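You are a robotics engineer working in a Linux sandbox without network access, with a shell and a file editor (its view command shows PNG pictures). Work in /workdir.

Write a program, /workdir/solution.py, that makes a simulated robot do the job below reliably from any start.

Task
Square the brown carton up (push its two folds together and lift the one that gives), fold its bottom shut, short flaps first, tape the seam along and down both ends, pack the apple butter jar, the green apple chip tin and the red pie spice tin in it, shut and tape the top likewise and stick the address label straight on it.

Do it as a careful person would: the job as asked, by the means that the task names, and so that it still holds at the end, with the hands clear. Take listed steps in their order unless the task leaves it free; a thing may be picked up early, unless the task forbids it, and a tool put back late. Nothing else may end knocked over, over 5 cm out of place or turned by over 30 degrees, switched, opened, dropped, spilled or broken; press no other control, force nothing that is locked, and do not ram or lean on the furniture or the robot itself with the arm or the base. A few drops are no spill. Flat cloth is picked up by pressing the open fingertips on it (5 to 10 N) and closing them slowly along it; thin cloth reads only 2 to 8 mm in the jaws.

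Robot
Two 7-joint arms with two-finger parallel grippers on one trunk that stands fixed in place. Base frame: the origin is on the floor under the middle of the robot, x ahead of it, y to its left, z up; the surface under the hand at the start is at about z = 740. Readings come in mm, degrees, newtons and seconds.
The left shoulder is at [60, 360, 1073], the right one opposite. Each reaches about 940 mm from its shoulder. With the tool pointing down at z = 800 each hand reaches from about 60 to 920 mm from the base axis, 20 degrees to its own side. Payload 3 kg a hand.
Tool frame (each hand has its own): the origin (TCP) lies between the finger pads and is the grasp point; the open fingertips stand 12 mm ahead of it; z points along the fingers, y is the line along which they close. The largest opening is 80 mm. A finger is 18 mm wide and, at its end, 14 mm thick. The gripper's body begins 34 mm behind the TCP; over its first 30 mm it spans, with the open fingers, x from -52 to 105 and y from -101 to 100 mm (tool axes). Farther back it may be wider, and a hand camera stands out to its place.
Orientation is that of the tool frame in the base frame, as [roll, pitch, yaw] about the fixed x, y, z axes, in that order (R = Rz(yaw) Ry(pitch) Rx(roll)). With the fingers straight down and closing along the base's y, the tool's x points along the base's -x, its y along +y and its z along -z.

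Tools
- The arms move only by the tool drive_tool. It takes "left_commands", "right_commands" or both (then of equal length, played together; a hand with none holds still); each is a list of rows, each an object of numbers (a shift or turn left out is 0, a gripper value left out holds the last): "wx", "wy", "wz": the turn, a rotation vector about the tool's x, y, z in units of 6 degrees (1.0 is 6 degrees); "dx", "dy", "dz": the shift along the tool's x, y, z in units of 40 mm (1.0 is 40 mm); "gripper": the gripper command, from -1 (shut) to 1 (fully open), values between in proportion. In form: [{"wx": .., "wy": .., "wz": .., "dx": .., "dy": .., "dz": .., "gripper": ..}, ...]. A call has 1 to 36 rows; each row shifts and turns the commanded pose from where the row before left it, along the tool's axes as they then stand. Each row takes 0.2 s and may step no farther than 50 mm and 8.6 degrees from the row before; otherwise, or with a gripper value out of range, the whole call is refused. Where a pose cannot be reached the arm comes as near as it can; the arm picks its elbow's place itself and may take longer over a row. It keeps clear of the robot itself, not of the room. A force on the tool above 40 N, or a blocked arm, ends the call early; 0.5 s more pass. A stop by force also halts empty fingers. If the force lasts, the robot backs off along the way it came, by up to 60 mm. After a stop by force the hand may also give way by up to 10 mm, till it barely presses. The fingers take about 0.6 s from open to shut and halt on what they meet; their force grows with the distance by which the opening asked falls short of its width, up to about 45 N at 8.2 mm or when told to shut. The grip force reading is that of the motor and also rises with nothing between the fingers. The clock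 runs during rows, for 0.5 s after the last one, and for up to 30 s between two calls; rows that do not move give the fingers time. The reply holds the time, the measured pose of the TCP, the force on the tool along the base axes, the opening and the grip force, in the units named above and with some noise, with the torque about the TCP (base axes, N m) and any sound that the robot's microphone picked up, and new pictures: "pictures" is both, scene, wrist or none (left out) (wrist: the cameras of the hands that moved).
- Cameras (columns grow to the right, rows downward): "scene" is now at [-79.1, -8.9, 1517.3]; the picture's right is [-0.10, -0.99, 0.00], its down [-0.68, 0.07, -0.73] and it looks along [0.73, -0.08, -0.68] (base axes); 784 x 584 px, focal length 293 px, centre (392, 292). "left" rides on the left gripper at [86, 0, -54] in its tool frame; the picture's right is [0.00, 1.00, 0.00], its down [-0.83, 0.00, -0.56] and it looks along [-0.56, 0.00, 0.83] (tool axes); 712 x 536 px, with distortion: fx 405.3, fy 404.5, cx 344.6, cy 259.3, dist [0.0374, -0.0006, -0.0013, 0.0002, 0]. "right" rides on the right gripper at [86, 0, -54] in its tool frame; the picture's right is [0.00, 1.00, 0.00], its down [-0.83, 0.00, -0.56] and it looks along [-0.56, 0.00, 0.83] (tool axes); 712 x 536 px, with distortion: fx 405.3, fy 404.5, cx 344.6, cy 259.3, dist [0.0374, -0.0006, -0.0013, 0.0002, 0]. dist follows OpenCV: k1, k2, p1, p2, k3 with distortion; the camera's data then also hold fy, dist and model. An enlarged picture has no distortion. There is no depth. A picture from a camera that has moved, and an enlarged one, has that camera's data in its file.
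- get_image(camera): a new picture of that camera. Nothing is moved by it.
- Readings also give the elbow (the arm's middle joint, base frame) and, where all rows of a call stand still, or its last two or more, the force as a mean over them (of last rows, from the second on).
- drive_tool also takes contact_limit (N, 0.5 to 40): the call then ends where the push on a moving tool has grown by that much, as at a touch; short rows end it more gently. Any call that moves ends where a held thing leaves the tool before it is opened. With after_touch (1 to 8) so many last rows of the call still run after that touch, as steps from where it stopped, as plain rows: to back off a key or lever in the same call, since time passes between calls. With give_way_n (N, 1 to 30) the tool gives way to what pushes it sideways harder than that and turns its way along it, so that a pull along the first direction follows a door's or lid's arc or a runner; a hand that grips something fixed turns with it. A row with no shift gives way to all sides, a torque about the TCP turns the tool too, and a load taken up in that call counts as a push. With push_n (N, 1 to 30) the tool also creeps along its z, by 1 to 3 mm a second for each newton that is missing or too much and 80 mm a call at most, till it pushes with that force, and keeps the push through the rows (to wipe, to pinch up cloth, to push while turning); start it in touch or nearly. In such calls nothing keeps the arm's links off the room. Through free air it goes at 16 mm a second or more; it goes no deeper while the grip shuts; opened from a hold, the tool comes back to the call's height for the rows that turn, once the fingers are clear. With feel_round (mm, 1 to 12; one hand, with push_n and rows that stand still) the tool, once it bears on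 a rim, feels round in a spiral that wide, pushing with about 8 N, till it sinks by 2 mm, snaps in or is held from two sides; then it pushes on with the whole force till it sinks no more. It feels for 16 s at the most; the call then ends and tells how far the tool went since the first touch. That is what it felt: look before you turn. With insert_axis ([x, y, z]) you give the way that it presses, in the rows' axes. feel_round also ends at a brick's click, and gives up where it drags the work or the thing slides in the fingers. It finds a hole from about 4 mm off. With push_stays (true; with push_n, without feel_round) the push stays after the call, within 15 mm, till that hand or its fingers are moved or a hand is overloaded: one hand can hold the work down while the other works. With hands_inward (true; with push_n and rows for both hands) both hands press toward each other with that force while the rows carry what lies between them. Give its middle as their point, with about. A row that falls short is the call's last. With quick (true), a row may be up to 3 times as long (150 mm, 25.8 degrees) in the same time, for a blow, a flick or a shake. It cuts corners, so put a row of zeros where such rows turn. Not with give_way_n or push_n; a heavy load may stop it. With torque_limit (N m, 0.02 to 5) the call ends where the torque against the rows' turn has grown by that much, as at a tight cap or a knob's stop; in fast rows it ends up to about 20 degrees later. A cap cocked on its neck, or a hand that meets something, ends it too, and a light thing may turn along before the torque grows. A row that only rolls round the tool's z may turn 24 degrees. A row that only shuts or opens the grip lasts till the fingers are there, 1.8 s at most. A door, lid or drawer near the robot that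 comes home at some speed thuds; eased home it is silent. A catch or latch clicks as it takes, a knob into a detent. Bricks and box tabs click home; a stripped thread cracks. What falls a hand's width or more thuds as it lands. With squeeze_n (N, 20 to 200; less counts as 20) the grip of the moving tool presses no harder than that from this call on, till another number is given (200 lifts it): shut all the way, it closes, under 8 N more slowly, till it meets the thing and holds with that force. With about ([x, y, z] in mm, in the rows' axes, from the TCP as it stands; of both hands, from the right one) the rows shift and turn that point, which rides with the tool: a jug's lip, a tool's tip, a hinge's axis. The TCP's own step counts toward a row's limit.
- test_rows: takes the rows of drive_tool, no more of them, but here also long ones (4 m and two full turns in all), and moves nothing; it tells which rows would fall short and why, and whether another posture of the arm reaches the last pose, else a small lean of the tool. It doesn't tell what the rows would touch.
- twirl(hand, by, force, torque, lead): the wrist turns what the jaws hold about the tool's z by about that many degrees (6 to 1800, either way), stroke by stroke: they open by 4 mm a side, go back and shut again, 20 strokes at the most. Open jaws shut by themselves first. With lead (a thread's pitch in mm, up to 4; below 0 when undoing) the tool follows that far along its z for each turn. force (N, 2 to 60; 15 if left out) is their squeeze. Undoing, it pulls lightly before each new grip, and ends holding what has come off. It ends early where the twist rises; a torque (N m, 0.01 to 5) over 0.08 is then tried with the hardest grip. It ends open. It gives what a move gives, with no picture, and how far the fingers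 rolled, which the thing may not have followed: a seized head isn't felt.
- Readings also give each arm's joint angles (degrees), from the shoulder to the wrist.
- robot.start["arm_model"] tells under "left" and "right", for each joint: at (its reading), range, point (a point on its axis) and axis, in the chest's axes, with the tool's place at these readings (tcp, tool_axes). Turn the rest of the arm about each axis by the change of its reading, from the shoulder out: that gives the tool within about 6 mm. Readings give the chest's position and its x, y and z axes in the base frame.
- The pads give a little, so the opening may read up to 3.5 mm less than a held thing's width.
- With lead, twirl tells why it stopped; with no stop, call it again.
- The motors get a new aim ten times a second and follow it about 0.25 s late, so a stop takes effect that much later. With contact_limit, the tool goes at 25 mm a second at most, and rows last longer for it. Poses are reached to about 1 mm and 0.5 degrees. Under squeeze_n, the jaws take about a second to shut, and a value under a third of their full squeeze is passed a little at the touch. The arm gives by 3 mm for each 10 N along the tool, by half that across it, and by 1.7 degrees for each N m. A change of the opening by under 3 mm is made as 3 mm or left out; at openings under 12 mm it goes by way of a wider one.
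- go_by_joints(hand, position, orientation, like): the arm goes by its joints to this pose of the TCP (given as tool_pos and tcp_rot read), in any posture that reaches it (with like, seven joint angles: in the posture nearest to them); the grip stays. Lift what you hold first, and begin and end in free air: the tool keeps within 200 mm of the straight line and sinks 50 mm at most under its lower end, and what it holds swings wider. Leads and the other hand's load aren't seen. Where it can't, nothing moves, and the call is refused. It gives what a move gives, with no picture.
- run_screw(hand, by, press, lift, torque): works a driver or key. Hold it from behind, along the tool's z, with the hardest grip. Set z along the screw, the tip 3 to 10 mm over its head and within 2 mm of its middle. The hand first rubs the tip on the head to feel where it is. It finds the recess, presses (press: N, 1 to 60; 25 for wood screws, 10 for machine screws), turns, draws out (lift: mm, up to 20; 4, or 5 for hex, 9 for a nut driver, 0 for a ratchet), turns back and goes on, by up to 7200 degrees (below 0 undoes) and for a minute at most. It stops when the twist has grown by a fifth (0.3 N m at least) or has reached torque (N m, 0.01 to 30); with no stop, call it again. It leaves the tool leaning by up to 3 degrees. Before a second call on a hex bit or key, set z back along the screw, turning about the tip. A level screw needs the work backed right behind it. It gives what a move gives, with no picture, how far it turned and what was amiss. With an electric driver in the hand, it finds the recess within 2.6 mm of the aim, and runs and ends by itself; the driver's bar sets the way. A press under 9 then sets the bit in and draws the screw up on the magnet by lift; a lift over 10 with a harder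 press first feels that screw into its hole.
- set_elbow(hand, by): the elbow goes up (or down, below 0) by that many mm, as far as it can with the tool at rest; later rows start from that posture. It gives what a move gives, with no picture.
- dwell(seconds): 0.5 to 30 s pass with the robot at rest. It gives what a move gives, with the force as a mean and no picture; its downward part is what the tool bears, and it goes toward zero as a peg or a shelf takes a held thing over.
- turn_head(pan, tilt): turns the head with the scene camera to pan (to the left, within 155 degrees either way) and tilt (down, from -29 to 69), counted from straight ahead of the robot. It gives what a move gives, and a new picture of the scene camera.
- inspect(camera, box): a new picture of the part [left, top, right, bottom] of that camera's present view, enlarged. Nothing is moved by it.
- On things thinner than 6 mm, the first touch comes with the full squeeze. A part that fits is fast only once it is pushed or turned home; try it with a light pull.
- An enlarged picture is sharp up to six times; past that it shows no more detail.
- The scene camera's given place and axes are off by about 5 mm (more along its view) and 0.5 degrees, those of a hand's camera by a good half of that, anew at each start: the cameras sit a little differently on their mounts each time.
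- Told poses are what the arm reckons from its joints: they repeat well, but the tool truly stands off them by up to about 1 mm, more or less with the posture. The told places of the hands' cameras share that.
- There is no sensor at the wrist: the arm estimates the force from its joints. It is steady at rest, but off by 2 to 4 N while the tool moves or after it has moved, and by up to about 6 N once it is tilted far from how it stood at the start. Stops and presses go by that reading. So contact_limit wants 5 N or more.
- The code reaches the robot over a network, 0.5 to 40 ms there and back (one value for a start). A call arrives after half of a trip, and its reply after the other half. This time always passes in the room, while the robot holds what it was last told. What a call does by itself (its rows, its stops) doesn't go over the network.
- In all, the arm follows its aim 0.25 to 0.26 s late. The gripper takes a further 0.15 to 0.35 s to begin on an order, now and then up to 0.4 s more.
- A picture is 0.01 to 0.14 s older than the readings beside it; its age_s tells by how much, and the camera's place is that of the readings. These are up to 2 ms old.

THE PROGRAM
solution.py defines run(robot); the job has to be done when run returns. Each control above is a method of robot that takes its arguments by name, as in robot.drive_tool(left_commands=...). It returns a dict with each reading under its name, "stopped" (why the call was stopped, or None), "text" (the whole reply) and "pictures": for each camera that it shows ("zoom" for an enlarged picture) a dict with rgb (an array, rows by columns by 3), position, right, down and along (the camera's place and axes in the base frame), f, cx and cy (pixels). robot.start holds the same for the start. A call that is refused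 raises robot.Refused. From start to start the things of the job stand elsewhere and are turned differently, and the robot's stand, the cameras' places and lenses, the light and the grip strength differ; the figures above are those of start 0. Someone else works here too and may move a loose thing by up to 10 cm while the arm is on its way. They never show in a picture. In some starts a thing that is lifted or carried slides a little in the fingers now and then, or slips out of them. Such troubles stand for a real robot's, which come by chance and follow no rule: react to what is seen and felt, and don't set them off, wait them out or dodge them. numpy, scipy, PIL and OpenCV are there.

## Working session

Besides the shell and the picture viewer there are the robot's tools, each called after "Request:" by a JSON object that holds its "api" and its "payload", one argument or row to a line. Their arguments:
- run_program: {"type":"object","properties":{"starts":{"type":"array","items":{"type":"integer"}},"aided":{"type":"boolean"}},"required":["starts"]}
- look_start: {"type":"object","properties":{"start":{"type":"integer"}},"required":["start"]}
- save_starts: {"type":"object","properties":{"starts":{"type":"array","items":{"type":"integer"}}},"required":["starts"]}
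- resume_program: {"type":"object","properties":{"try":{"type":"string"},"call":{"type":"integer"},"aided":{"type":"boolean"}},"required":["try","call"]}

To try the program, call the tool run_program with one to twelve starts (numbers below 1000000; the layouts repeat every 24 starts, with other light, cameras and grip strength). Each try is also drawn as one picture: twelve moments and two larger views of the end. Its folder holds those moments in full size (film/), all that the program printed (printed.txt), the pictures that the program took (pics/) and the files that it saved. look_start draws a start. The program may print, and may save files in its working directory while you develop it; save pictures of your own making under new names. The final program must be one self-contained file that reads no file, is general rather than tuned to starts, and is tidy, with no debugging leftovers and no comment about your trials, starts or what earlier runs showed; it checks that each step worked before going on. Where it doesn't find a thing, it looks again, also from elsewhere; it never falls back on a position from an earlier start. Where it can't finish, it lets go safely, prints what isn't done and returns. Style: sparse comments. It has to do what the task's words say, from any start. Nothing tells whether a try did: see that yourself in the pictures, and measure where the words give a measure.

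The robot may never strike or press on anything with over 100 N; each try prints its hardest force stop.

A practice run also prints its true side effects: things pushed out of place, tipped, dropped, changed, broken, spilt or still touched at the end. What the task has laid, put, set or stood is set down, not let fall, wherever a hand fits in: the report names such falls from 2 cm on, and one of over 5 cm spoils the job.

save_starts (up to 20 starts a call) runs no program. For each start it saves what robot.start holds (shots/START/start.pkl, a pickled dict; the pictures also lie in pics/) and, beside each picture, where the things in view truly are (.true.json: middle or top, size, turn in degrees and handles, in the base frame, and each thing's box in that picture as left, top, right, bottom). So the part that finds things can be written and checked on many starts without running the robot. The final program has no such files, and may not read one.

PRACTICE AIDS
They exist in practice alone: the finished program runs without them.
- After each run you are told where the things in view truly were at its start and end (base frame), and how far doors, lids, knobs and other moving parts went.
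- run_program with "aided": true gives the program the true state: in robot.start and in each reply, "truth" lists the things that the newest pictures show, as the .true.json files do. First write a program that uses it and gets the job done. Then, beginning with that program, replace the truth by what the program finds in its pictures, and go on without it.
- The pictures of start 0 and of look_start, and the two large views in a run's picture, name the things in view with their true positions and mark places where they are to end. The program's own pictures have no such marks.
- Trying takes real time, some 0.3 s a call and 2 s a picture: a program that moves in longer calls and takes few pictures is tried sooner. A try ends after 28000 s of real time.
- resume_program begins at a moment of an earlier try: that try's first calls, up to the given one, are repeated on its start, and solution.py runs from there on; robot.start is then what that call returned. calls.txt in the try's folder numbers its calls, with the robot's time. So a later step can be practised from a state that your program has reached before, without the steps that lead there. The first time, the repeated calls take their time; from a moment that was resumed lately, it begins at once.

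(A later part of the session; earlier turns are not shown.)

```bash
cd /workdir && cat src/d_arms.py src/e_sight.py
```

```text
# ---------------------------------------------------------------- the arms

SHOULDER = V(60, -360, 1073)  # the right one; the left arm and its joint angles are its mirror image
LOWEST = V(-164, -99, -164, 6, -164, -33, -209)
HIGHEST = V(164, 99, 164, 174, 164, 179, 119)
HOME = {'left': pose((450, 450, 1050), down(180)), 'right': pose((450, -450, 1050), down(180))}
HOME_JOINTS = V(-13, -25, 0, 147, 0, 58, -13)
GIVE = 0.45  # mm that the arm yields for each newton
TIP = 12  # from the TCP to the fingertips


def postures(hand, T):
    """The elbow-up joint angles that reach T, and how far each set stays from its limits."""
    def dot(a, b):
        return (a * b).sum(-1, keepdims=True)

    def angle(a, b, axis):
        return np.arctan2(dot(np.cross(a, b), axis), dot(a, b))

    if hand == 'left':
        T = np.diag([1, -1, 1, 1]) @ T @ np.diag([1, -1, 1, 1])
    q7 = np.radians(np.arange(LOWEST[6], HIGHEST[6], 3))[:, None]
    x, y, z = T[:3, :3].T
    offset = np.sin(q7) * y - np.cos(q7) * x
    wrist = T[:3, 3] - 210.4 * z - 88 * offset
    back = SHOULDER - wrist
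    span, upper, fore = np.sqrt(dot(back, back)), math.hypot(316, 82.5), math.hypot(384, 82.5)
    found = []
    with np.errstate(invalid='ignore'):
        q4 = (2 * math.pi - math.atan2(316, 82.5) - math.atan2(384, 82.5)
              - np.arccos((upper ** 2 + fore ** 2 - span ** 2) / (2 * upper * fore)))
        off_line = np.arccos((fore ** 2 + span ** 2 - upper ** 2) / (2 * fore * span)) + math.atan2(82.5, 384)
        spread = np.arccos(-np.cos(off_line) * span / np.hypot(dot(back, z), dot(back, offset)))
        for side in (1, -1):
            q6 = (np.arctan2(dot(back, offset), dot(back, z)) + side * spread + math.pi / 2) % math.tau - math.pi / 2
            forearm = np.cos(q6) * z + np.sin(q6) * offset
            inward = unit(back - dot(back, forearm) * forearm)
            upper_arm, elbow_axis = np.cos(q4) * forearm - np.sin(q4) * inward, np.cross(forearm, inward)
            lean = np.where(upper_arm[:, :1] < 0, -1, 1)
            q1 = np.arctan2(lean * upper_arm[:, 1:2], lean * upper_arm[:, :1])
            q3 = angle(np.hstack([-np.sin(q1), np.cos(q1), 0 * q1]), elbow_axis, upper_arm)
            q5 = angle(elbow_axis, np.cross(offset, z), forearm)
            found.append(np.degrees(np.hstack([q1, lean * np.arccos(upper_arm[:, 2:]), q3, q4, q5, q6, q7])))
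    q = np.vstack(found)
    q = q[np.isfinite(q).all(1)]
    q = q[(abs(q[:, 1]) < 92) & (abs(q[:, 2]) < 110)]
    return q, np.minimum(np.minimum(q - LOWEST, HIGHEST - q).min(1), q[:, 3] - 30)


def leeway(hand, *poses):
    """Degrees to the nearest joint limit at the worst of the poses, in postures like the usual one."""
    def best(q, margin):
        return margin[(abs(q[:, 2]) < 45) & (abs(q[:, 4]) < 100)].max(initial=-1)
    return min(best(*postures(hand, T)) for T in poses)


def wrist_over(hand, T):
    """The leeway and the joint angles of the best posture with the wrist turned over and the elbow out."""
    return max(((margin, q.tolist()) for q, margin in zip(*postures(hand, T)) if q[4] < -60 and min(q[1], q[2]) > 0),
               default=(-90, HOME_JOINTS))


class Arms:
    def __init__(self, robot):
        self.robot, self.last, self.snaps = robot, robot.start, 0
        self.aimed = {hand: self.pose(hand) for hand in HANDS}

    def pose(self, hand):
        turn = Rotation.from_euler('xyz', self.last[hand + '_tcp_rot'], degrees=True)
        return pose(self.last[hand + '_tool_pos'], turn.as_matrix())

    def force(self, hand):
        return V(*self.last[hand + '_force'])

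    def opening(self, hand):
        return self.last[hand + '_opening']

    def squeeze(self, hand):
        return self.last[hand + '_grasp_force']

    def joints(self, hand):
        return V(*self.last[hand + '_joint angles'])

    def call(self, name, **arguments):
        try:
            self.last = getattr(self.robot, name)(**arguments)
        except self.robot.Refused as refusal:
            raise Trouble(f'the robot refused a move ({refusal})') from None
        self.snaps += self.last['text'].count('snap')
        return self.last

    def sync(self, *hands):
        for hand in hands or HANDS:
            self.aimed[hand] = self.pose(hand)

    def rows(self, ways, step, turn):
        """Rows of equal number that take each hand through its poses."""
        rows, now = {hand: [] for hand in ways}, dict(self.aimed)
        for leg in range(max(map(len, ways.values()))):
            goal = {hand: way[leg] if leg < len(way) else now[hand] for hand, way in ways.items()}
            gaps = [gap(now[hand], goal[hand]) for hand in ways]
            n = max(1, math.ceil(max(max(mm / step, degrees / turn) for mm, degrees in gaps) - 1e-6))
            for hand in ways:
                path = [between(now[hand], goal[hand], k / n) for k in range(n + 1)]
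                for A, B in zip(path, path[1:]):
                    D = inverse(A) @ B
                    values = [*D[:3, 3] / 40, *Rotation.from_matrix(D[:3, :3]).as_rotvec(degrees=True) / 6]
                    rows[hand].append(dict(zip(('dx', 'dy', 'dz', 'wx', 'wy', 'wz'), map(float, values))))
            now.update(goal)
        return rows, now

    def move(self, left=None, right=None, step=40, turn=8, jaws=None, wait=0, **options):
        """Takes one or both hands through poses, at most step mm and turn degrees in a row.

        Returns whether a contact_limit ended the move; any other stop is trouble.
        """
        jaws = jaws or {}
        ways = {hand: [] for hand in jaws}
        for hand, way in zip(HANDS, (left, right)):
            if way is not None:
                ways[hand] = [way] if isinstance(way, np.ndarray) else list(way)
        rows, goal = self.rows(ways, step, turn)
        for hand in ways:
            rows[hand] += [{'dx': 0.0} for _ in range(max(wait, 0 if rows[hand] else 1))]
            if hand in jaws:
                rows[hand][0]['gripper'] = float(np.clip(jaws[hand] / 40 - 1, -1, 1))
        for first in range(0, len(rows[hand]), 36):
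            reply = self.call('drive_tool', **{h + '_commands': rows[h][first:first + 36] for h in ways}, **options)
            short = 'out of reach' in reply['text']
            if reply['stopped'] or short:
                self.sync(*ways)
                if short or 'contact_limit' not in options:
                    raise Trouble(reply['stopped'] or 'a pose was out of reach')
                return True
        for hand in ways:
            along = goal[hand][:3, 2]
            crept = (self.pose(hand) - goal[hand])[:3, 3] @ along + GIVE * options.get('push_n', 0)
            self.aimed[hand] = shifted(goal[hand], crept * along) if 'push_n' in options else goal[hand]
        return False

    def go(self, hand, way, jaws=None, **options):
        return self.move(**{hand: way}, jaws=None if jaws is None else {hand: jaws}, **options)

    def grip(self, hand, opening, wait=2):
        self.move(jaws={hand: opening}, wait=wait)
        return self.opening(hand)

    def swing(self, hand, T, like):
        """Goes through free air to T, into the posture nearest to those joint angles."""
        orientation = Rotation.from_matrix(T[:3, :3]).as_euler('xyz', degrees=True)
        reply = self.call('go_by_joints', hand=hand, position=T[:3, 3].tolist(), orientation=orientation.tolist(),
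                          like=[float(q) for q in like])
        self.sync(hand)
        if reply['stopped']:
            raise Trouble(reply['stopped'])

    def home(self, *hands):
        """Rises clear of the work and goes to the side, where the head camera sees past the arm."""
        hands = [hand for hand in hands or HANDS if max(gap(self.pose(hand), HOME[hand])) > 4]
        ways = {}
        for hand in hands:
            T = self.aimed[hand]
            if apart(T[:3, 3], HOME[hand][:3, 3]) > 20 and T[2, 3] < 1010:
                ways[hand] = [pose(level(T[:3, 3], 1020), T[:3, :3])]
        plain = [hand for hand in hands if abs(self.joints(hand)[4]) < 75]
        for hand in plain:
            ways[hand] = ways.get(hand, []) + [HOME[hand]]
        if ways:
            self.move(**ways, wait=1)
        for hand in hands:
            if hand not in plain or abs(self.joints(hand) - HOME_JOINTS).max() > 30:
                self.swing(hand, HOME[hand], HOME_JOINTS)
            self.sync(hand)

    def let_go(self):
        """Sets down whatever a hand holds, opens both and takes them clear, as far as they will go."""
        self.sync()
        for hand in HANDS:
            with contextlib.suppress(Trouble):
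                T = self.aimed[hand]
                if self.squeeze(hand) > 12 and self.opening(hand) > 1.2:
                    self.go(hand, pose(level(T[:3, 3], TABLE + 35), T[:3, :3]), step=5, contact_limit=6)
                    self.grip(hand, self.opening(hand) + 20)
                if apart(T[:3, 3], HOME[hand][:3, 3]) > 20:
                    self.go(hand, shifted(self.aimed[hand], -60 * T[:3, 2]), step=10)
        for hand in HANDS:
            with contextlib.suppress(Trouble):
                self.home(hand)


# ---------------------------------------------------------------- looking

def camera_over(point, height, back, azimuth=180):
    """A hand pose whose camera is that far above the table and looks at the point from that azimuth."""
    return pose(level(point, TABLE + height - 54) + (back - 86) * heading(azimuth), down(azimuth))


class Eyes:
    def __init__(self, arms):
        self.arms = arms
        self.lenses = {'scene': Lens(6, 0.6), 'left': Lens(3, 0.35), 'right': Lens(3, 0.35)}
        self.wide = self.table = None

    def look(self, camera):
        return View(self.arms.robot.get_image(camera=camera)['pictures'][camera], self.lenses[camera])

    def zoom(self, points):
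        """An enlarged picture from the head that takes in these points."""
        uv = self.wide.project(points)
        size = self.wide.size
        half = size * np.clip((np.ptp(uv, axis=0) / size).max(), 1 / 6, 1) / 2
        middle = np.clip((uv.min(0) + uv.max(0)) / 2, half, size - half)
        reply = self.arms.robot.inspect(camera='scene', box=[*(middle - half).tolist(), *(middle + half).tolist()])
        return View(reply['pictures']['zoom'], self.lenses['scene'])

    def zoom_at(self, point, radius, height=0):
        return self.zoom(level(point) + block((-radius, radius), (-radius, radius), (0, height)))

    def zoom_across(self, right, left):
        return self.zoom(block((self.table.front - 20, self.table.front + 560), (right, left), (TABLE,)))

    def look_over(self, hand, point, height, back, azimuth=180):
        self.arms.go(hand, camera_over(point, height, back, azimuth), jaws=80, wait=2)
        return self.look(hand)

    def survey(self):
        """Finds the table and the flat carton, and uses the carton to true up all three cameras."""
        for pan, tilt in ((0, 45), (0, 52), (8, 40)):
            reply = self.arms.call('turn_head', pan=pan, tilt=tilt)
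            self.wide = View(reply['pictures']['scene'], self.lenses['scene'])
            self.table = find_table(self.wide)
            place = find_flat_carton(self.wide, self.table)
            if place is not None:
                break
        else:
            raise Trouble('the flat carton is not to be seen')
        views = [self.zoom_at(place, 210)]
        around = Plan((self.table.front + 10, place[0] + 200), (place[1] - 350, place[1] + 350), TABLE, 8).points
        for hand, side in (('left', 105), ('right', 255)):
            views += [self.look_over(hand, place, 360, 200, azimuth) for azimuth in (180, side)]
            views[-2].learn_grey(around.reshape(-1, 3))
            self.arms.home(hand)
        lenses = list(self.lenses.values())
        place, share = fit(flat_carton, place, views, 'card', (28, 14, 6, 3, 2, 2), lenses)
        if share < 0.7:
            for lens in lenses:
                lens.error = np.zeros(6)
            raise Trouble('the cameras do not agree on where the carton lies')
        self.table = find_table(self.wide)
        return place

    def search(self, name, finder, hand):
        """Looks for a thing with the head, and then from above with that hand."""
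        table, side = self.table, 1 if hand == 'left' else -1
        self.arms.home()
        halves = [(-150, table.left), (table.left - 1300, 0)][::side]
        for half in halves:
            place = finder(self.zoom_across(*half), table)
            if place is not None:
                return place
        for y in (500, 250, 0):
            place = finder(self.look_over(hand, (min(table.front + 230, 760), side * y), 380, 230), table)
            if place is not None:
                self.arms.home(hand)
                return place
        raise Trouble(f'the {name} is not to be seen')
```

```bash
cd /workdir && cat src/f_job.py src/g_square.py
```

```text
# ---------------------------------------------------------------- the job's state

Site = namedtuple('Site', 'work flat shelf')


class Job:
    def __init__(self, robot):
        self.arms = Arms(robot)
        self.eyes = Eyes(self.arms)
        self.goods = {}  # those that stand on the table
        self.packed = {}
        self.fold_heights = itertools.cycle((9, 10.5, 8))
        self.box = self.gun = self.gun_home = self.label = self.site = self.lifted = None
        self.bottom_up, self.flaps, self.tape_run = True, OPEN, False

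    def rim(self):
        """The height of the upper long flaps' hinges."""
        return TABLE + 2 * LONG_HINGE + (FLAP if self.bottom_up else CARD / 2) + 0.5

    def on_box(self, along, across, z):
        return level(self.box, z) + along * heading(self.box[2]) + across * heading(self.box[2] + 90)

    def attempt(self, step, tries=3):
        """Repeats a step, which looks afresh each time, until it works."""
        for tries_left in reversed(range(tries)):
            try:
                return step(self)
            except Trouble as trouble:
                if not tries_left:
                    raise
                print(f'Trying again: {trouble}')
                self.arms.let_go()

    def locate_good(self, good):
        others = [(self.gun, 170)]
        self.goods[good] = self.eyes.search(good.name, lambda view, table: find_good(view, table, good, others), 'left')

    def locate_flat_carton(self):
        self.arms.home()
        place = find_flat_carton(self.eyes.zoom_at(self.box, 230), self.eyes.table)
        self.box = self.eyes.search('flat carton', find_flat_carton, 'left') if place is None else place

    def locate_box(self, name, shape, guesses=((),), doubt=(), above=0):
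        """Fits the carton's place near where it should be, and any further parameters from their guesses."""
        self.arms.home()
        options = dict(doubt=V(30, 30, 15, *doubt))
        for radius, shifts in ((150, (0,)), (250, (-70, 0, 70))):
            views = [self.eyes.zoom_at(self.box, radius, 260)]
            starts = [V(*self.box + shift, *guess) for shift in block(shifts, shifts, (0,)) for guess in guesses]
            found = best_fit(shape, starts, views[0], 'card', 0.7, reaches=(30, 20, 10, 5, 3, 2), **options)
            if found is not None:
                break
        else:
            raise Trouble(f'the carton is not seen {name}')
        if above:
            views.append(self.eyes.look_over('left', found, above, 170, found[2] + 180))
            found, _ = fit(shape, found, views, 'card', (5, 3, 2), **options)
            self.arms.home('left')
        self.box = found[:3]
        return found[3:], views


def look_round(job):
    """Finds everything and picks the places to work at."""
    eyes = job.eyes
    job.arms.home()
    job.box = eyes.survey()
    job.gun = eyes.search('tape gun', find_gun, 'right')
    job.label = eyes.search('address label', find_label, 'right')
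    for good in GOODS:
        job.locate_good(good)
    feeder_side = feeder_outline(job.label)[:, 1].max()
    table = eyes.table
    free_to = table.front + 380 if table.leaflet is None else table.leaflet[:, 0].min()
    x = max(table.front + 90, min(610, free_to - 225))
    flat = V(x, max(40, feeder_side + 305), -90)
    # This place and turn of the seam leave the taping arm the most room in its joints.
    y, azimuth = (np.interp(x, (525, 610, 645), values) for values in ((80, 10, -15), (10, 1, -3)))
    work = V(x, max(y, feeder_side + 130), azimuth)
    job.site = Site(work, flat, max(flat[1] + 335, job.box[1] + 250))


# ---------------------------------------------------------------- the jar and the tins

HAND_POINTS = np.vstack([block((-9, 9), (-54, -40, 40, 54), (TIP,)), block((-9, 9), (-66, 66), (-9,)),
                         block((-28, 28), range(-102, 103, 17), (-37,)), block((-52,), (-20, 20), (-45,)),
                         block((50, 68, 86), (-13, 13), (-37,)), block((105,), (-13, 13), (-52,))])
FIRM, SHALLOW = 18, 2  # how far under a good's top the TCP holds it


def clasp(place, z, azimuth, tilt):
    """A hand pose with the camera toward the azimuth; a positive tilt raises the camera."""
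    side = heading(azimuth)
    return pose(level(place, z), aim(sin(tilt) * side - cos(tilt) * Z, side))


def best_clasp(good, goods, tilts, depth):
    """The left hand's grasp that keeps clearest of the other goods and of its joints' limits, or None."""
    options = []
    for tilt in tilts:
        for azimuth in range(75, 256, 15):
            T = clasp(goods[good], TABLE + good.height - depth, azimuth, tilt)
            points = carry(T, HAND_POINTS)
            room = min([apart(p, place) - other.radius for other, place in goods.items() if other != good
                        for p in points[points[:, 2] < TABLE + other.height + 8]], default=50)
            margin = leeway('left', T, shifted(T, 110 * Z)) if room > 7 else -1
            if margin > 5:
                options.append((min(room, 25) + min(margin, 25) - 0.3 * abs(tilt) - 0.04 * abs(azimuth - 180), tilt, T))
    return max(options, key=lambda option: option[0])[1:] if options else None


def packable(good, goods):
    return best_clasp(good, goods, [good.tilt], SHALLOW) is not None


def holds(arms, good):
    return abs(arms.opening('left') + 1.5 - 2 * good.lid_radius) < 6


def take_good(job, good, T):
    arms, top = job.arms, TABLE + good.height
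    arms.go('left', [shifted(T, 130 * Z), pose(level(T[:3, 3], top + 50), T[:3, :3])], jaws=80)
    arms.go('left', pose(level(T[:3, 3], top + 26), T[:3, :3]), step=15, wait=2)
    place = best_fit(lambda p: lid(good, p), [T[:2, 3]], job.eyes.look('left'), good.colour, 0.4, reaches=(10, 5, 3))
    if place is None or apart(place, T[:3, 3]) > 10:
        raise Trouble(f'the {good.name} is not where it was')
    T = pose(level(place, T[2, 3]), T[:3, :3])
    if arms.go('left', T, step=10, wait=1, contact_limit=9):
        raise Trouble(f'the fingers struck the {good.name}')
    arms.grip('left', 0)
    if not holds(arms, good):
        raise Trouble(f'the fingers missed the {good.name}')
    return T


def shelf_places(job, good):
    """Free places beside the working area from which this good, and those already there, can be packed."""
    table, shelf = job.eyes.table, job.site.shelf
    near = max(table.front + 50, 480)
    spots = block(np.arange(near, 810, 20), np.arange(shelf, table.left - 45, 20), (0,))[:, :2]
    for spacing, spot in itertools.product((95, 75), sorted(spots, key=lambda p: p[0] + 0.7 * p[1])):
        goods = {**job.goods, good: spot}
        if all(apart(spot, place) > spacing for other, place in goods.items() if other != good):
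            if all(packable(other, goods) for other in goods if other == good or shelved(job, other)):
                yield spot


def shelved(job, good):
    return job.goods[good][1] > job.site.shelf - 8 and packable(good, job.goods)


def plan_aside(job):
    """The next good to put aside, with the hand's poses for taking it and for setting it down."""
    for good in sorted(GOODS, key=lambda g: -g.tilt):
        grasp = None if shelved(job, good) else best_clasp(good, job.goods, (0, -15, -25, -35, -42), FIRM)
        for spot in shelf_places(job, good) if grasp else ():
            release = best_clasp(good, {**job.goods, good: spot}, [grasp[0]], FIRM)
            if release:
                return good, grasp[1], release[1]
    raise Trouble('the goods stand so that the hand cannot put them aside')


def put_one_aside(job):
    arms = job.arms
    for good in GOODS:
        job.locate_good(good)
    if all(shelved(job, good) for good in GOODS):
        return
    good, T, U = plan_aside(job)
    T = take_good(job, good, T)
    arms.go('left', [shifted(T, 92 * Z), shifted(U, 92 * Z), shifted(U, 22 * Z)], step=28)
    if not holds(arms, good):
        raise Trouble(f'the {good.name} slipped out of the fingers')
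    arms.go('left', U, step=5, wait=1, contact_limit=7)
    arms.grip('left', 80)
    arms.go('left', shifted(U, 110 * Z), step=25)
    job.goods[good] = U[:2, 3]


def make_room(job):
    for _ in range(6):
        if all(shelved(job, good) for good in GOODS):
            return
        job.attempt(put_one_aside)
    raise Trouble('the goods are still in the way')


# ---------------------------------------------------------------- squaring the carton up

def slide_carton(job):
    """Draws the flat carton, with two fingertips on it, to where both hands get at its folds."""
    def fingers(place, turn):
        return pose(level(place, TABLE + 25), down(180 + turn))

    arms = job.arms
    for _ in range(6):
        job.locate_flat_carton()
        goal = job.site.flat
        turn = np.clip(wrap(goal[2] - job.box[2]), -110, 110)
        if apart(job.box, goal) < 12 and abs(turn) < 5:
            return
        T = fingers(job.box, -turn / 2)
        hand = 'left' if leeway('left', T, shifted(T, 120 * Z)) > 10 else 'right'
        if leeway(hand, fingers(goal, turn / 2)) < 10:
            goal = V(goal[0], 0)
        arms.go(hand, [shifted(T, 120 * Z), shifted(T, 12 * Z)], jaws=80)
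        arms.go(hand, shifted(T, -3 * Z), step=4)
        arms.go(hand, [], wait=4, push_n=12)
        arms.sync(hand)
        T = arms.aimed[hand]
        way = [T] * 3 + [pose(V(T[0, 3], goal[1], T[2, 3]), T[:3, :3]), pose(level(goal, T[2, 3]), down(180 + turn / 2))]
        arms.go(hand, way, step=12, turn=4, push_n=12)
        arms.sync(hand)
        arms.go(hand, shifted(arms.aimed[hand], 120 * Z), wait=2)
        arms.sync(hand)
        job.box = V(*goal[:2], job.box[2] + turn)
    raise Trouble('the flat carton does not follow the fingers')


class Folds:
    """Hand poses at the lying carton: u runs along the wall on the table, from its middle to the right."""
    LEFT_TIP, OPENING = V(-9, 0, TIP), 36

    def __init__(self, arms, place, corner):
        self.arms, self.right = arms, heading(place[2])
        self.ahead = np.cross(Z, self.right)
        self.origin = level(place) - 70 * cos(corner) * self.right

    def left_at(self, u, z, lean=0):
        R = aim(rot(self.ahead, -lean) @ -Z, -self.right)
        return pose(self.origin + u * self.right + z * Z - R @ self.LEFT_TIP, R)

    def right_tip(self, finger):
        return V(0, finger * self.OPENING / 2, TIP)

    def right_at(self, u, z, lean=20, finger=-1):
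        R = aim(rot(self.ahead, lean) @ -Z, -self.ahead)
        return pose(self.origin + u * self.right + z * Z - R @ self.right_tip(finger), R)

    def where(self, hand, tip):
        p = carry(self.arms.pose(hand), tip) - self.origin
        return p @ self.right, p[2]

    def squeeze(self):
        return (self.arms.force('right') - self.arms.force('left')) @ self.right / 2


def open_carton(job, height):
    """Pushes the folds together, the right one at that height, and lifts it; the right hand stays on it."""
    arms = job.arms
    folds = Folds(arms, job.box, 2)

    def beside(inward):
        return folds.left_at(inward - 114, 1.5), folds.right_at(254 - inward, height)

    def tips():
        return folds.where('left', folds.LEFT_TIP)[0], folds.where('right', folds.right_tip(-1))[0]

    def follow(legs, **options):
        """Each leg: the corner's angle, the fingers' preload, the left end's rise and the left hand's lean."""
        lefts = [folds.left_at(left + 140 * (1 - cos(corner)) - 4 * sin(corner) + 200 * (1 - cos(rise)) + preload,
                               1.5 + 200 * sin(rise), lean) for corner, preload, rise, lean in legs]
        rights = [folds.right_at(right - preload, 140 * sin(corner) + 1) for corner, preload, _, _ in legs]
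        arms.move(lefts, rights, **options)

    arms.move(folds.left_at(-114, 130), folds.right_at(254, 130), jaws={'left': 45, 'right': folds.OPENING})
    arms.move(folds.left_at(-114, 35), folds.right_at(254, 40), step=30)
    if arms.move(*beside(0), step=8, wait=2, contact_limit=12):
        raise Trouble('a finger struck the flat carton')
    idle, inward = folds.squeeze(), 12
    while True:
        arms.move(*beside(inward), step=3, wait=2)
        if folds.squeeze() - idle > 29:
            break
        inward += min(8, (32 - folds.squeeze() + idle) * 0.42)
        if inward > 42:
            arms.move(*beside(0), step=5)
            raise Trouble('the folds do not push back')
    left, right = tips()
    give = (inward - 114 - left + right - 254 + inward) / 2
    follow([(6, give, 0, 0), (10, give, 0, 0), (14, give * 0.8, 0, 0), (20, give * 0.45, 0, 0)], step=5, wait=1)
    if right - left - np.ptp(tips()) < 4.2:
        arms.move(*[[near, far] for near, far in zip(beside(14), beside(0))], step=5)
        raise Trouble('the fold does not give')
    follow([(30, 4, 0, 0), (40, 2, 0, 0), (48, 1, 0, 0), (54, 1, 2, 14), (62, 1, 4, 27), (72, 0, 7, 38),
            (80, 0, 7, 40), (88, 0, 7, 40)], step=7, turn=4)
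    T = arms.aimed['right']
    arms.go('right', [T] * 4 + [shifted(T, -15 * folds.right)], step=4, push_n=17, push_stays=True)
    T = arms.aimed['left']
    arms.go('left', [shifted(T, -15 * folds.right), shifted(T, 20 * Z - 45 * folds.right)], step=8)
    arms.go('left', [shifted(T, 130 * Z - 110 * folds.right), HOME['left']])
    return folds


def overbend(job, folds, seconds):
    """Leans the walls well past upright and holds them there, since card springs back."""
    arms, tip = job.arms, folds.right_tip(1)
    arms.go('right', shifted(arms.aimed['right'], -25 * folds.right), step=5, push_n=14)
    foot = folds.where('right', tip)[0] - 140 * cos(104)

    def on_corner(corner, dz, lean=4):
        return folds.right_at(foot + 140 * cos(corner), 140 * sin(corner) + dz, lean, 1)

    arms.go('right', [on_corner(110, 5, 14), on_corner(117, 4, 8), on_corner(125, 4), on_corner(133, 4)], step=7)
    arms.go('right', [], wait=8, push_n=9, push_stays=True)
    arms.call('dwell', seconds=seconds)
    u, z = folds.where('right', tip)
    foot, dz = u - 140 * cos(135), z - 140 * sin(135)
    arms.go('right', [on_corner(corner, dz - 2) for corner in (128, 120, 112, 105, 97, 90)] + [on_corner(90, dz + 12)], step=7)
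    arms.go('right', [on_corner(90, dz + 90), HOME['right']], wait=2)
    arms.sync()
    job.box = V(*(folds.origin + (foot - 100) * folds.right)[:2], job.box[2])


def locate_lying(job):
    (corner,), _ = job.locate_box('opened up', lambda p: lying_carton(p[:3], p[3]), [(90,)], (20,))
    return corner


def square_up(job):
    slide_carton(job)
    overbend(job, open_carton(job, next(job.fold_heights)), 28)
    corner = locate_lying(job)
    if abs(corner - 90) > 8:
        raise Trouble(f'the carton stands at {corner:.0f} degrees, not square')


def hang_by_flap(job, hinge, way):
    """Pinches a level flap whose hinge lies along `way` from the hand, lifts the carton and lets it hang."""
    arms = job.arms
    R = aim(cos(20) * way - sin(20) * Z, np.cross(Z, way))
    T = pose(hinge - 47 * R[:, 2], R)
    arms.swing('left', shifted(T, 130 * Z - 110 * R[:, 2]), wrist_over('left', T)[1])
    arms.go('left', [shifted(T, 50 * Z - 80 * R[:, 2]), shifted(T, -55 * R[:, 2])], jaws=78)
    arms.go('left', T, step=15)
    if not 1 < arms.grip('left', 0, wait=3) < 7:
        raise Trouble('the fingers missed the flap')
    return T


def stand_bottom_up(job):
    arms, work = job.arms, job.site.work
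    corner = locate_lying(job)
    right = heading(job.box[2])
    ahead = np.cross(Z, right)
    T = hang_by_flap(job, level(job.box, TABLE + 145) + 70 * cos(corner) * right - LONG_HINGE * ahead, ahead)
    hanging = pose(level(job.box, TABLE + 290), down(90))
    U = pose(level(work, TABLE + 223) + HALF_WIDTH * heading(work[2] + 90), down(work[2] + 180))
    arms.go('left', [shifted(T, 50 * Z), between(shifted(T, 130 * Z), hanging, 0.5), hanging, shifted(U, 45 * Z)], step=25, turn=6)
    arms.go('left', U, step=8, wait=2)
    arms.grip('left', 30)
    arms.go('left', shifted(U, 60 * Z), step=15)
    job.box = work.copy()
    locate_standing(job, OPEN)
```

```bash
cd /workdir && cat src/h_close.py src/i_tape.py
```

```text
# ---------------------------------------------------------------- folding the flaps

def locate_standing(job, *guesses, close=False):
    """Finds the standing carton and the angles of its upper flaps, which are like one of the guesses."""
    def shape(p):
        return standing_carton(p[:3], p[3:7], p[7], job.bottom_up)

    above = job.rim() - TABLE + 290 if close else 0
    found, views = job.locate_box('standing', shape, [(*flaps, 90) for flaps in guesses], (6, 6, 6, 6, 4), above)
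    job.flaps = V(*(flap_angle(job, views, flap, found[4]) for flap in range(4)))
    if job.flaps[[LEFT, RIGHT]].max() > 20:
        job.flaps[[NEAR, FAR]] = SPRUNG[[NEAR, FAR]]
    return views


def flap_angle(job, views, flap, corner):
    """A folded flap is no part of the outline, so it is found by the sharp lines of its three edges."""
    slopes = [np.dstack(np.gradient(np.log(view.rgb[..., 0] + 20))[::-1]) for view in views]
    edges = (((1, 5), (3, 7)), ((0, 1), (2, 3)), ((4, 5), (6, 7)))

    def sharpness(slope, a, b):
        normal = unit(b - a)[::-1] * V(1, -1)
        lines = a + np.linspace(0.15, 0.85, 20)[:, None] * (b - a) + V(-1, 0, 1)[:, None, None] * normal
        steep = abs(sample(slope, lines) @ normal)
        return (steep / (steep + 0.05)).mean(1).max()

    def match(angle):
        slab = standing_carton(job.box, OPEN + angle, corner, job.bottom_up)[3 * flap + 1]
        return sum(max(sharpness(slope, *view.project(slab[list(ends)])) for ends in faces)
                   for view, slope in zip(views, slopes) for faces in edges)

    return max(range(-60 if flap in (LEFT, RIGHT) else -10, 91, 2), key=match)


def touching(R, point, normal):
    """The pose with axes R whose fingertips touch, at point, a face with that outward normal."""
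    return pose(point - R @ V(9 * np.clip(-5 * R[:, 0] @ normal, -1, 1), 0, TIP), R)


def preload(angle):
    return np.interp(angle, (0, 30), (3, 1))


def fold_short(hand, job, start):
    """Shut fingertips follow a short flap's edge past level: the left hand the near one, the right the far one."""
    arms, sign = job.arms, 1 if hand == 'left' else -1
    inward, side = sign * heading(job.box[2]), sign * heading(job.box[2] + 90)
    hinge = job.on_box(-sign * HALF_LENGTH, sign * 27, job.rim() - 4)
    most = 108 if job.bottom_up else 104

    def edge(angle, dz):
        lean = 0 if hand == 'left' else np.interp(angle, (20, 65), (20, 0))
        R = aim(-cos(lean) * Z - sin(lean) * side, side)
        tip = hinge + (70 * sin(angle) - 4) * inward + (70 * cos(angle) + 1.75 * sin(angle) + dz) * Z + 9 * side
        return pose(tip - R @ V(9, 0, TIP), R)

    start = start if start > 8 else 0
    arms.go(hand, [edge(start, 70), edge(start, 14)], jaws=0, step=30)
    arms.go(hand, edge(start, -preload(start)), step=7, wait=1)
    arms.go(hand, [edge(a, -preload(a)) for a in np.linspace(start + 5, start + 30, 6)], step=6)
    arms.go(hand, [edge(a, -1) for a in np.linspace(start + 40, most, 8)], step=10, wait=3)
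    arms.go(hand, [edge(a, 2) for a in np.linspace(most, 50, 5)] + [edge(50, 15)], step=14)
    arms.go(hand, [edge(50, 110), HOME[hand]])


def long_edge(job, hand, angle, dz):
    """Shut fingertips on the edge of the long flap on that hand's side."""
    inward = heading(job.box[2] + (-90 if hand == 'left' else 90))
    tilt = np.interp(angle, (0, 55), (10 if hand == 'left' else 28, 42))
    R = aim(sin(tilt) * inward - cos(tilt) * Z, -inward)
    along, outer = sin(angle) * inward + cos(angle) * Z, sin(angle) * Z - cos(angle) * inward
    edge = level(job.box, job.rim()) - HALF_WIDTH * inward + 70 * along + (1.75 + 9 * max(0, sin(angle + tilt - 90))) * outer
    return pose(edge + dz * Z - TIP * R[:, 2], R)


def long_arc(job, hand, first, last, steps):
    return [long_edge(job, hand, a, -preload(a)) for a in np.linspace(first, last, steps)]


def leave_long(job, hand):
    arms = job.arms
    arms.go(hand, [long_edge(job, hand, a, 3) for a in np.linspace(90, 35, 5)] + [long_edge(job, hand, 35, 40)], step=14)
    arms.go(hand, [long_edge(job, hand, 20, 100), HOME[hand]])


def fold_right_long(job, start):
    """The left hand keeps both short flaps down until the long one is over them."""
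    arms, left, start = job.arms, heading(job.box[2] + 90), start - 3.5

    def hold(dz):
        return pose(job.on_box(0, 33, job.rim() - 4 + TIP + dz), down(job.box[2] + 90))

    over = long_edge(job, 'right', start, 20)
    arms.move([hold(150), hold(55)], [shifted(over, 70 * Z - 60 * left), over], jaws={'left': 80, 'right': 0}, step=30)
    arms.go('left', hold(1), step=8, wait=1)
    arms.go('right', long_arc(job, 'right', start, start, 1), step=7, wait=2)
    arms.go('right', long_arc(job, 'right', start + 5, 35, 8), step=7)
    arms.go('left', [hold(30), shifted(hold(90), 4 * left), shifted(hold(170), 60 * left), HOME['left']], step=30)
    arms.go('right', long_arc(job, 'right', 45, 91, 6), step=9, wait=3)
    leave_long(job, 'right')


def fold_left_long(job, start):
    arms, start = job.arms, start - 1
    arms.go('left', [long_edge(job, 'left', start, 80), long_edge(job, 'left', start, 14)], jaws=0, step=30)
    arms.go('left', long_arc(job, 'left', start, start, 1), step=7, wait=1)
    arms.go('left', long_arc(job, 'left', start + 5, 30, 7) + long_arc(job, 'left', 40, 91, 6), step=9, wait=3)
    leave_long(job, 'left')


def fold_flaps(job):
    """The short flaps first. Each one springs back to about its rest angle until tape holds it."""
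    order = ((NEAR, partial(fold_short, 'left'), 57), (FAR, partial(fold_short, 'right'), 57),
             (RIGHT, fold_right_long, 41), (LEFT, fold_left_long, 41))
    locate_standing(job, job.flaps, close=True)
    for k, (flap, fold, rest) in enumerate(order):
        if any(job.flaps[later] > angle - 16 for later, _, angle in order[k:]):
            continue
        before = job.flaps.copy()
        fold(job, before[flap])
        job.flaps[flap] = rest
        locate_standing(job, job.flaps, before, close=True)
        if job.flaps[flap] <= rest - 16:
            raise Trouble('a flap has not stayed folded')


# ---------------------------------------------------------------- taping

# The hand in the gun's frame. So tilted, the camera's housing backs the handle against the roll's weight.
GUN_GRIP = pose((-36, -18.4, -6), aim(V(sin(13.5), 0, -cos(13.5)), -X))
GUN_SLIDING_GRIP = pose((-45, -18.4, 13), aim(-Z, -X))
ROLLER, ROLLER_RADIUS = V(141.5, -51.9, -1), 12


def locate_gun(job):
    job.gun = job.eyes.search('tape gun', find_gun, 'right')
    T = gun_frame(job.gun) @ GUN_GRIP
    job.arms.go('right', shifted(T, 120 * Z - 29 * heading(job.gun[2])), jaws=50, wait=2)
    place = best_fit(gun_red_parts, [job.gun], job.eyes.look('right'), 'red', 0.6, reaches=(10, 5, 3, 2))
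    if place is None:
        raise Trouble('the tape gun is not where it was')
    job.gun = place


def holds_gun(arms):
    return 16 < arms.opening('right') < 28


def grip_gun(job, grip):
    arms, T = job.arms, gun_frame(job.gun) @ grip
    arms.go('right', pose(level(T[:3, 3], TABLE + 75), T[:3, :3]), jaws=46, step=25)
    if arms.go('right', T, step=10, wait=1, contact_limit=12):
        raise Trouble('the fingers struck the tape gun')
    arms.grip('right', 0)
    if not holds_gun(arms):
        raise Trouble('the fingers missed the tape gun')
    return T


def slide_gun(job, to):
    arms, T = job.arms, grip_gun(job, GUN_SLIDING_GRIP)
    U = gun_frame(to) @ GUN_SLIDING_GRIP
    arms.go('right', [shifted(T, 1.5 * Z), shifted(U, 1.5 * Z), U], step=12, wait=1)
    arms.grip('right', 50, wait=1)
    arms.go('right', shifted(U, 45 * Z), step=20)
    job.gun = to


def room_for_gun(job, near):
    """The nearest place for the gun where the hand that holds it keeps clear of the label feeder."""
    outline = cv2.convexHull(np.vstack([feeder_outline(job.label), *label_sheet(job.label)])[:, :2].astype(np.float32))
    for shift in range(0, 90, 5):
        place = near - shift * Y
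        points = carry(gun_frame(place) @ GUN_GRIP, HAND_POINTS)
        if all(cv2.pointPolygonTest(outline, tuple(p[:2]), True) < -14 for p in points[points[:, 2] < LABEL_Z + 30]):
            break
    return place


def take_gun(job):
    """Lifts the gun from wherever it lies; job.gun is then where it is to be put down."""
    locate_gun(job)
    if job.gun_home is None:
        job.gun_home = job.gun
    place = room_for_gun(job, job.gun)
    if apart(place, job.gun) > 7:
        slide_gun(job, place)
        locate_gun(job)
    T = grip_gun(job, GUN_GRIP)
    job.arms.go('right', shifted(T, 120 * Z), step=15, wait=2)
    if not holds_gun(job.arms):
        raise Trouble('the tape gun slipped out of the fingers')
    job.gun = room_for_gun(job, job.gun_home)


def gun_way(job):
    """From over the gun's place to beside the carton. It turns nose down near the robot, where the arm has room."""
    T = gun_frame(job.gun) @ GUN_GRIP
    turning = pose((min(T[0, 3], 630), -400, 985), T[:3, :3])
    return [shifted(T, 120 * Z), turning, shifted(roller_at(job, 20, job.rim() + 70, 0), -200 * Y)]


def put_gun_down(job):
    arms, T, way = job.arms, gun_frame(job.gun) @ GUN_GRIP, gun_way(job)
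    arms.go('right', way[::-1] if arms.aimed['right'][2, 2] > -0.7 else way[0], step=25, turn=6)
    arms.go('right', shifted(T, 0.5 * Z), step=5, wait=2, contact_limit=9)
    arms.grip('right', 46, wait=1)
    arms.go('right', shifted(T, 110 * Z), step=25)


def return_gun(job):
    locate_gun(job)
    if apart(job.gun, job.gun_home) > 100 or abs(wrap(job.gun[2] - job.gun_home[2])) > 20:
        take_gun(job)
        put_gun_down(job)
        locate_gun(job)
    if apart(job.gun, job.gun_home) > 15:
        slide_gun(job, job.gun_home)
        job.gun = job.eyes.search('tape gun', find_gun, 'right')
    job.arms.home()
    if apart(job.gun, job.gun_home) > 25:
        raise Trouble('the tape gun is not back in its place')


def roller_at(job, along, z, lean):
    """The hand's pose for the gun with its roller there on the seam, its handle leaning away from the robot."""
    ahead = heading(job.box[2])
    nose, roll_side = -cos(lean) * Z - sin(lean) * ahead, cos(lean) * ahead - sin(lean) * Z
    R = np.column_stack([nose, roll_side, np.cross(nose, roll_side)])
    return pose(job.on_box(along, 0, z) - R @ ROLLER, R) @ GUN_GRIP


def hold_flaps(job):
    def hold(dz):
        return pose(job.on_box(-75, 0, job.rim() + 2 + TIP + dz), down(job.box[2] + 180))

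    arms = job.arms
    arms.go('left', [hold(110), hold(60)], jaws=70, step=30, wait=1)
    idle = arms.force('left')[2]
    arms.go('left', hold(-7), step=8, wait=2)
    if arms.force('left')[2] - idle < 6:
        raise Trouble('the fingers have not come down on the flaps')


def hold_from_the_side(job):
    """Once tape holds the far half of the seam, the left hand makes way for the gun."""
    arms, top = job.arms, job.rim() + 1.75
    ahead, left = heading(job.box[2]), heading(job.box[2] + 90)

    def side(dz):
        return touching(aim(-left - Z, left), job.on_box(10, 56, top + dz), Z)

    T = arms.aimed['left']
    arms.go('left', shifted(T, 25 * Z), step=8)
    arms.go('left', [shifted(T, 40 * Z + 60 * left - 20 * ahead), shifted(T, 60 * Z + 160 * left - 20 * ahead),
                     shifted(side(60), 110 * left), side(25)], jaws=60)
    arms.go('left', side(-10), step=8, wait=2)


def run_tape(job):
    """Up the far wall, along the seam and down the near wall, where a tilt of the gun cuts the tape.

    The roller is felt onto each face and lifted round the corners, on which it would jam.
    """
    arms, top, ahead = job.arms, job.rim() + 1.75, heading(job.box[2])
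    wall, shut = HALF_LENGTH + CARD / 2 + ROLLER_RADIUS, arms.opening('right')

    def at(along, dz, lean, sag=0):
        T = roller_at(job, along, top + dz, lean)
        return turned(T, T[:3, 3], np.cross(Z, ahead), -sag)

    def pried():
        """The angle by which the gun has turned between the jaws, going by their opening."""
        return (arms.opening('right') - shut) / 0.26

    def bear(way, normal, push, give):
        """How far into the face the roller is aimed to push so hard, with give mm for a newton.

        Where the push pries the jaws open first, it also tells how much more would be needed.
        """
        idle, width, depth = arms.force('right') @ normal, arms.opening('right'), push * give * 0.7
        for _ in range(5):
            arms.go('right', way(depth), step=4, wait=2)
            missing = (push - (arms.force('right') @ normal - idle)) * give
            if missing < 1.5 * give:
                return depth + min(missing, 0), 0
            if arms.opening('right') > width + 0.35:
                return depth, 5
            depth += min(missing, 4)
        raise Trouble('the roller does not bear on the carton')

    def roll(*way):
        if arms.go('right', way, step=5, wait=1, contact_limit=11):
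            raise Trouble('the tape gun caught on the carton')

    arms.go('right', gun_way(job), step=25, turn=6)
    for harder in (0, 3, 6):
        arms.go('right', at(140, 45, -4), step=25, turn=6)
        arms.go('right', at(wall + 14, -47, -4), step=20, wait=2)
        depth, more = bear(lambda d: at(wall - d, -47, -4), ahead, 6.5, 1.1)
        snaps, far = arms.snaps, wall - depth - more - harder
        roll(at(far, -10, -4), at(far, -2, -4), at(far + 4, 20, -4))
        arms.go('right', at(94, 20, 5), step=6, turn=4, wait=2)
        high = ROLLER_RADIUS - bear(lambda d: at(94, ROLLER_RADIUS - d, 5), Z, 8, 0.5)[0]
        if arms.snaps == snaps:
            break
        arms.go('right', at(94, 45, 5), step=10)
    roll(at(20, high, 15))
    hold_from_the_side(job)
    roll(at(-40, high - 1, 8), at(-98, high - 1.5, 5))
    # The flatter the gun lies, the less the wall's push pries a weak grip open.
    flat = np.interp(arms.squeeze('right'), (20, 30), (-76, -64))
    arms.go('right', [at(-108, high + 6, 0), at(-wall - 4, high, -30), at(-wall - 7, -9, flat)], step=12, turn=5, wait=2)
    sag = pried()
    depth, more = bear(lambda d: at(d - wall, -9, flat, sag), -ahead, 6.5, 0.7)
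    roll(at(depth + more / 2 - wall, -50, flat, sag))
    for depth, lean in ((50, -52), (50, -42), (50, -38), (50, -35), (48, -31)):
        arms.go('right', at(2 - wall, -depth, lean, pried()), turn=3, wait=1)
        if 'snap' in arms.last['text']:
            break
    arms.go('right', shifted(arms.aimed['right'], -28 * ahead), step=15)
    job.tape_run = True


def leave_seam(job):
    """The gun comes off the carton before the hand that steadies it."""
    arms, top = job.arms, job.rim() + 1.75
    roller = carry(arms.aimed['right'] @ inverse(GUN_GRIP), ROLLER)
    over_carton = roller[1] > job.box[1] - 100
    if over_carton:
        arms.go('right', shifted(arms.aimed['right'], max(0, top + 45 - roller[2]) * Z), step=15)
    T = arms.aimed['left']
    arms.go('left', [shifted(T, 70 * Z), shifted(T, 100 * Z + 80 * heading(job.box[2] + 90)), HOME['left']], step=30)
    if over_carton:
        arms.go('right', roller_at(job, -60, top + 80, 0), step=25, turn=6)


def taped(job, view, stations, least):
    """Whether at nearly all the stations (along, z) the carton's middle differs in colour from its sides."""
    def colours(across):
        points = np.array([[job.on_box(along, b, z) for b in across] for along, z in stations])
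        return np.log(np.median(sample(view.rgb, view.project(points)), axis=1) + 10)

    sides = (colours(range(-55, -36, 2)) + colours(range(37, 56, 2))) / 2
    return (np.linalg.norm(colours(range(-12, 13, 2)) - sides, axis=1) > least).mean() > 0.9


def seam_taped(job, view):
    stations = [(along, job.rim() + 1.75) for along in range(-90, 91, 6)]
    return job.flaps[[LEFT, RIGHT]].min() > 70 and taped(job, view, stations, 0.09)


def fully_taped(job):
    def end_taped(view, along):
        return taped(job, view, [(along, top - depth) for depth in range(12, 36, 2)], 0.4)

    view, = locate_standing(job, SHUT, SPRUNG)
    top, wall = job.rim() + 1.75, HALF_LENGTH + CARD / 2
    if not (seam_taped(job, view) and end_taped(view, -wall)):
        return False
    aside = pose(job.on_box(40, 120, top + 120), down(job.box[2] + 100))
    job.arms.go('left', aside, jaws=80)
    view = job.eyes.look_over('left', job.on_box(wall, 0, 0), top - TABLE + 110, 75, job.box[2] + 15)
    job.arms.go('left', aside)
    return end_taped(view, wall)


def tape_seam(job):
    if not (job.tape_run and fully_taped(job)):
        locate_standing(job, SPRUNG, SHUT, close=True)
        job.attempt(take_gun)
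        try:
            hold_flaps(job)
            run_tape(job)
        finally:
            leave_seam(job)
            if holds_gun(job.arms):
                put_gun_down(job)
        if not fully_taped(job):
            job.tape_run = False
            raise Trouble('the tape does not run along the seam and down both ends')
    job.tape_run = False
```

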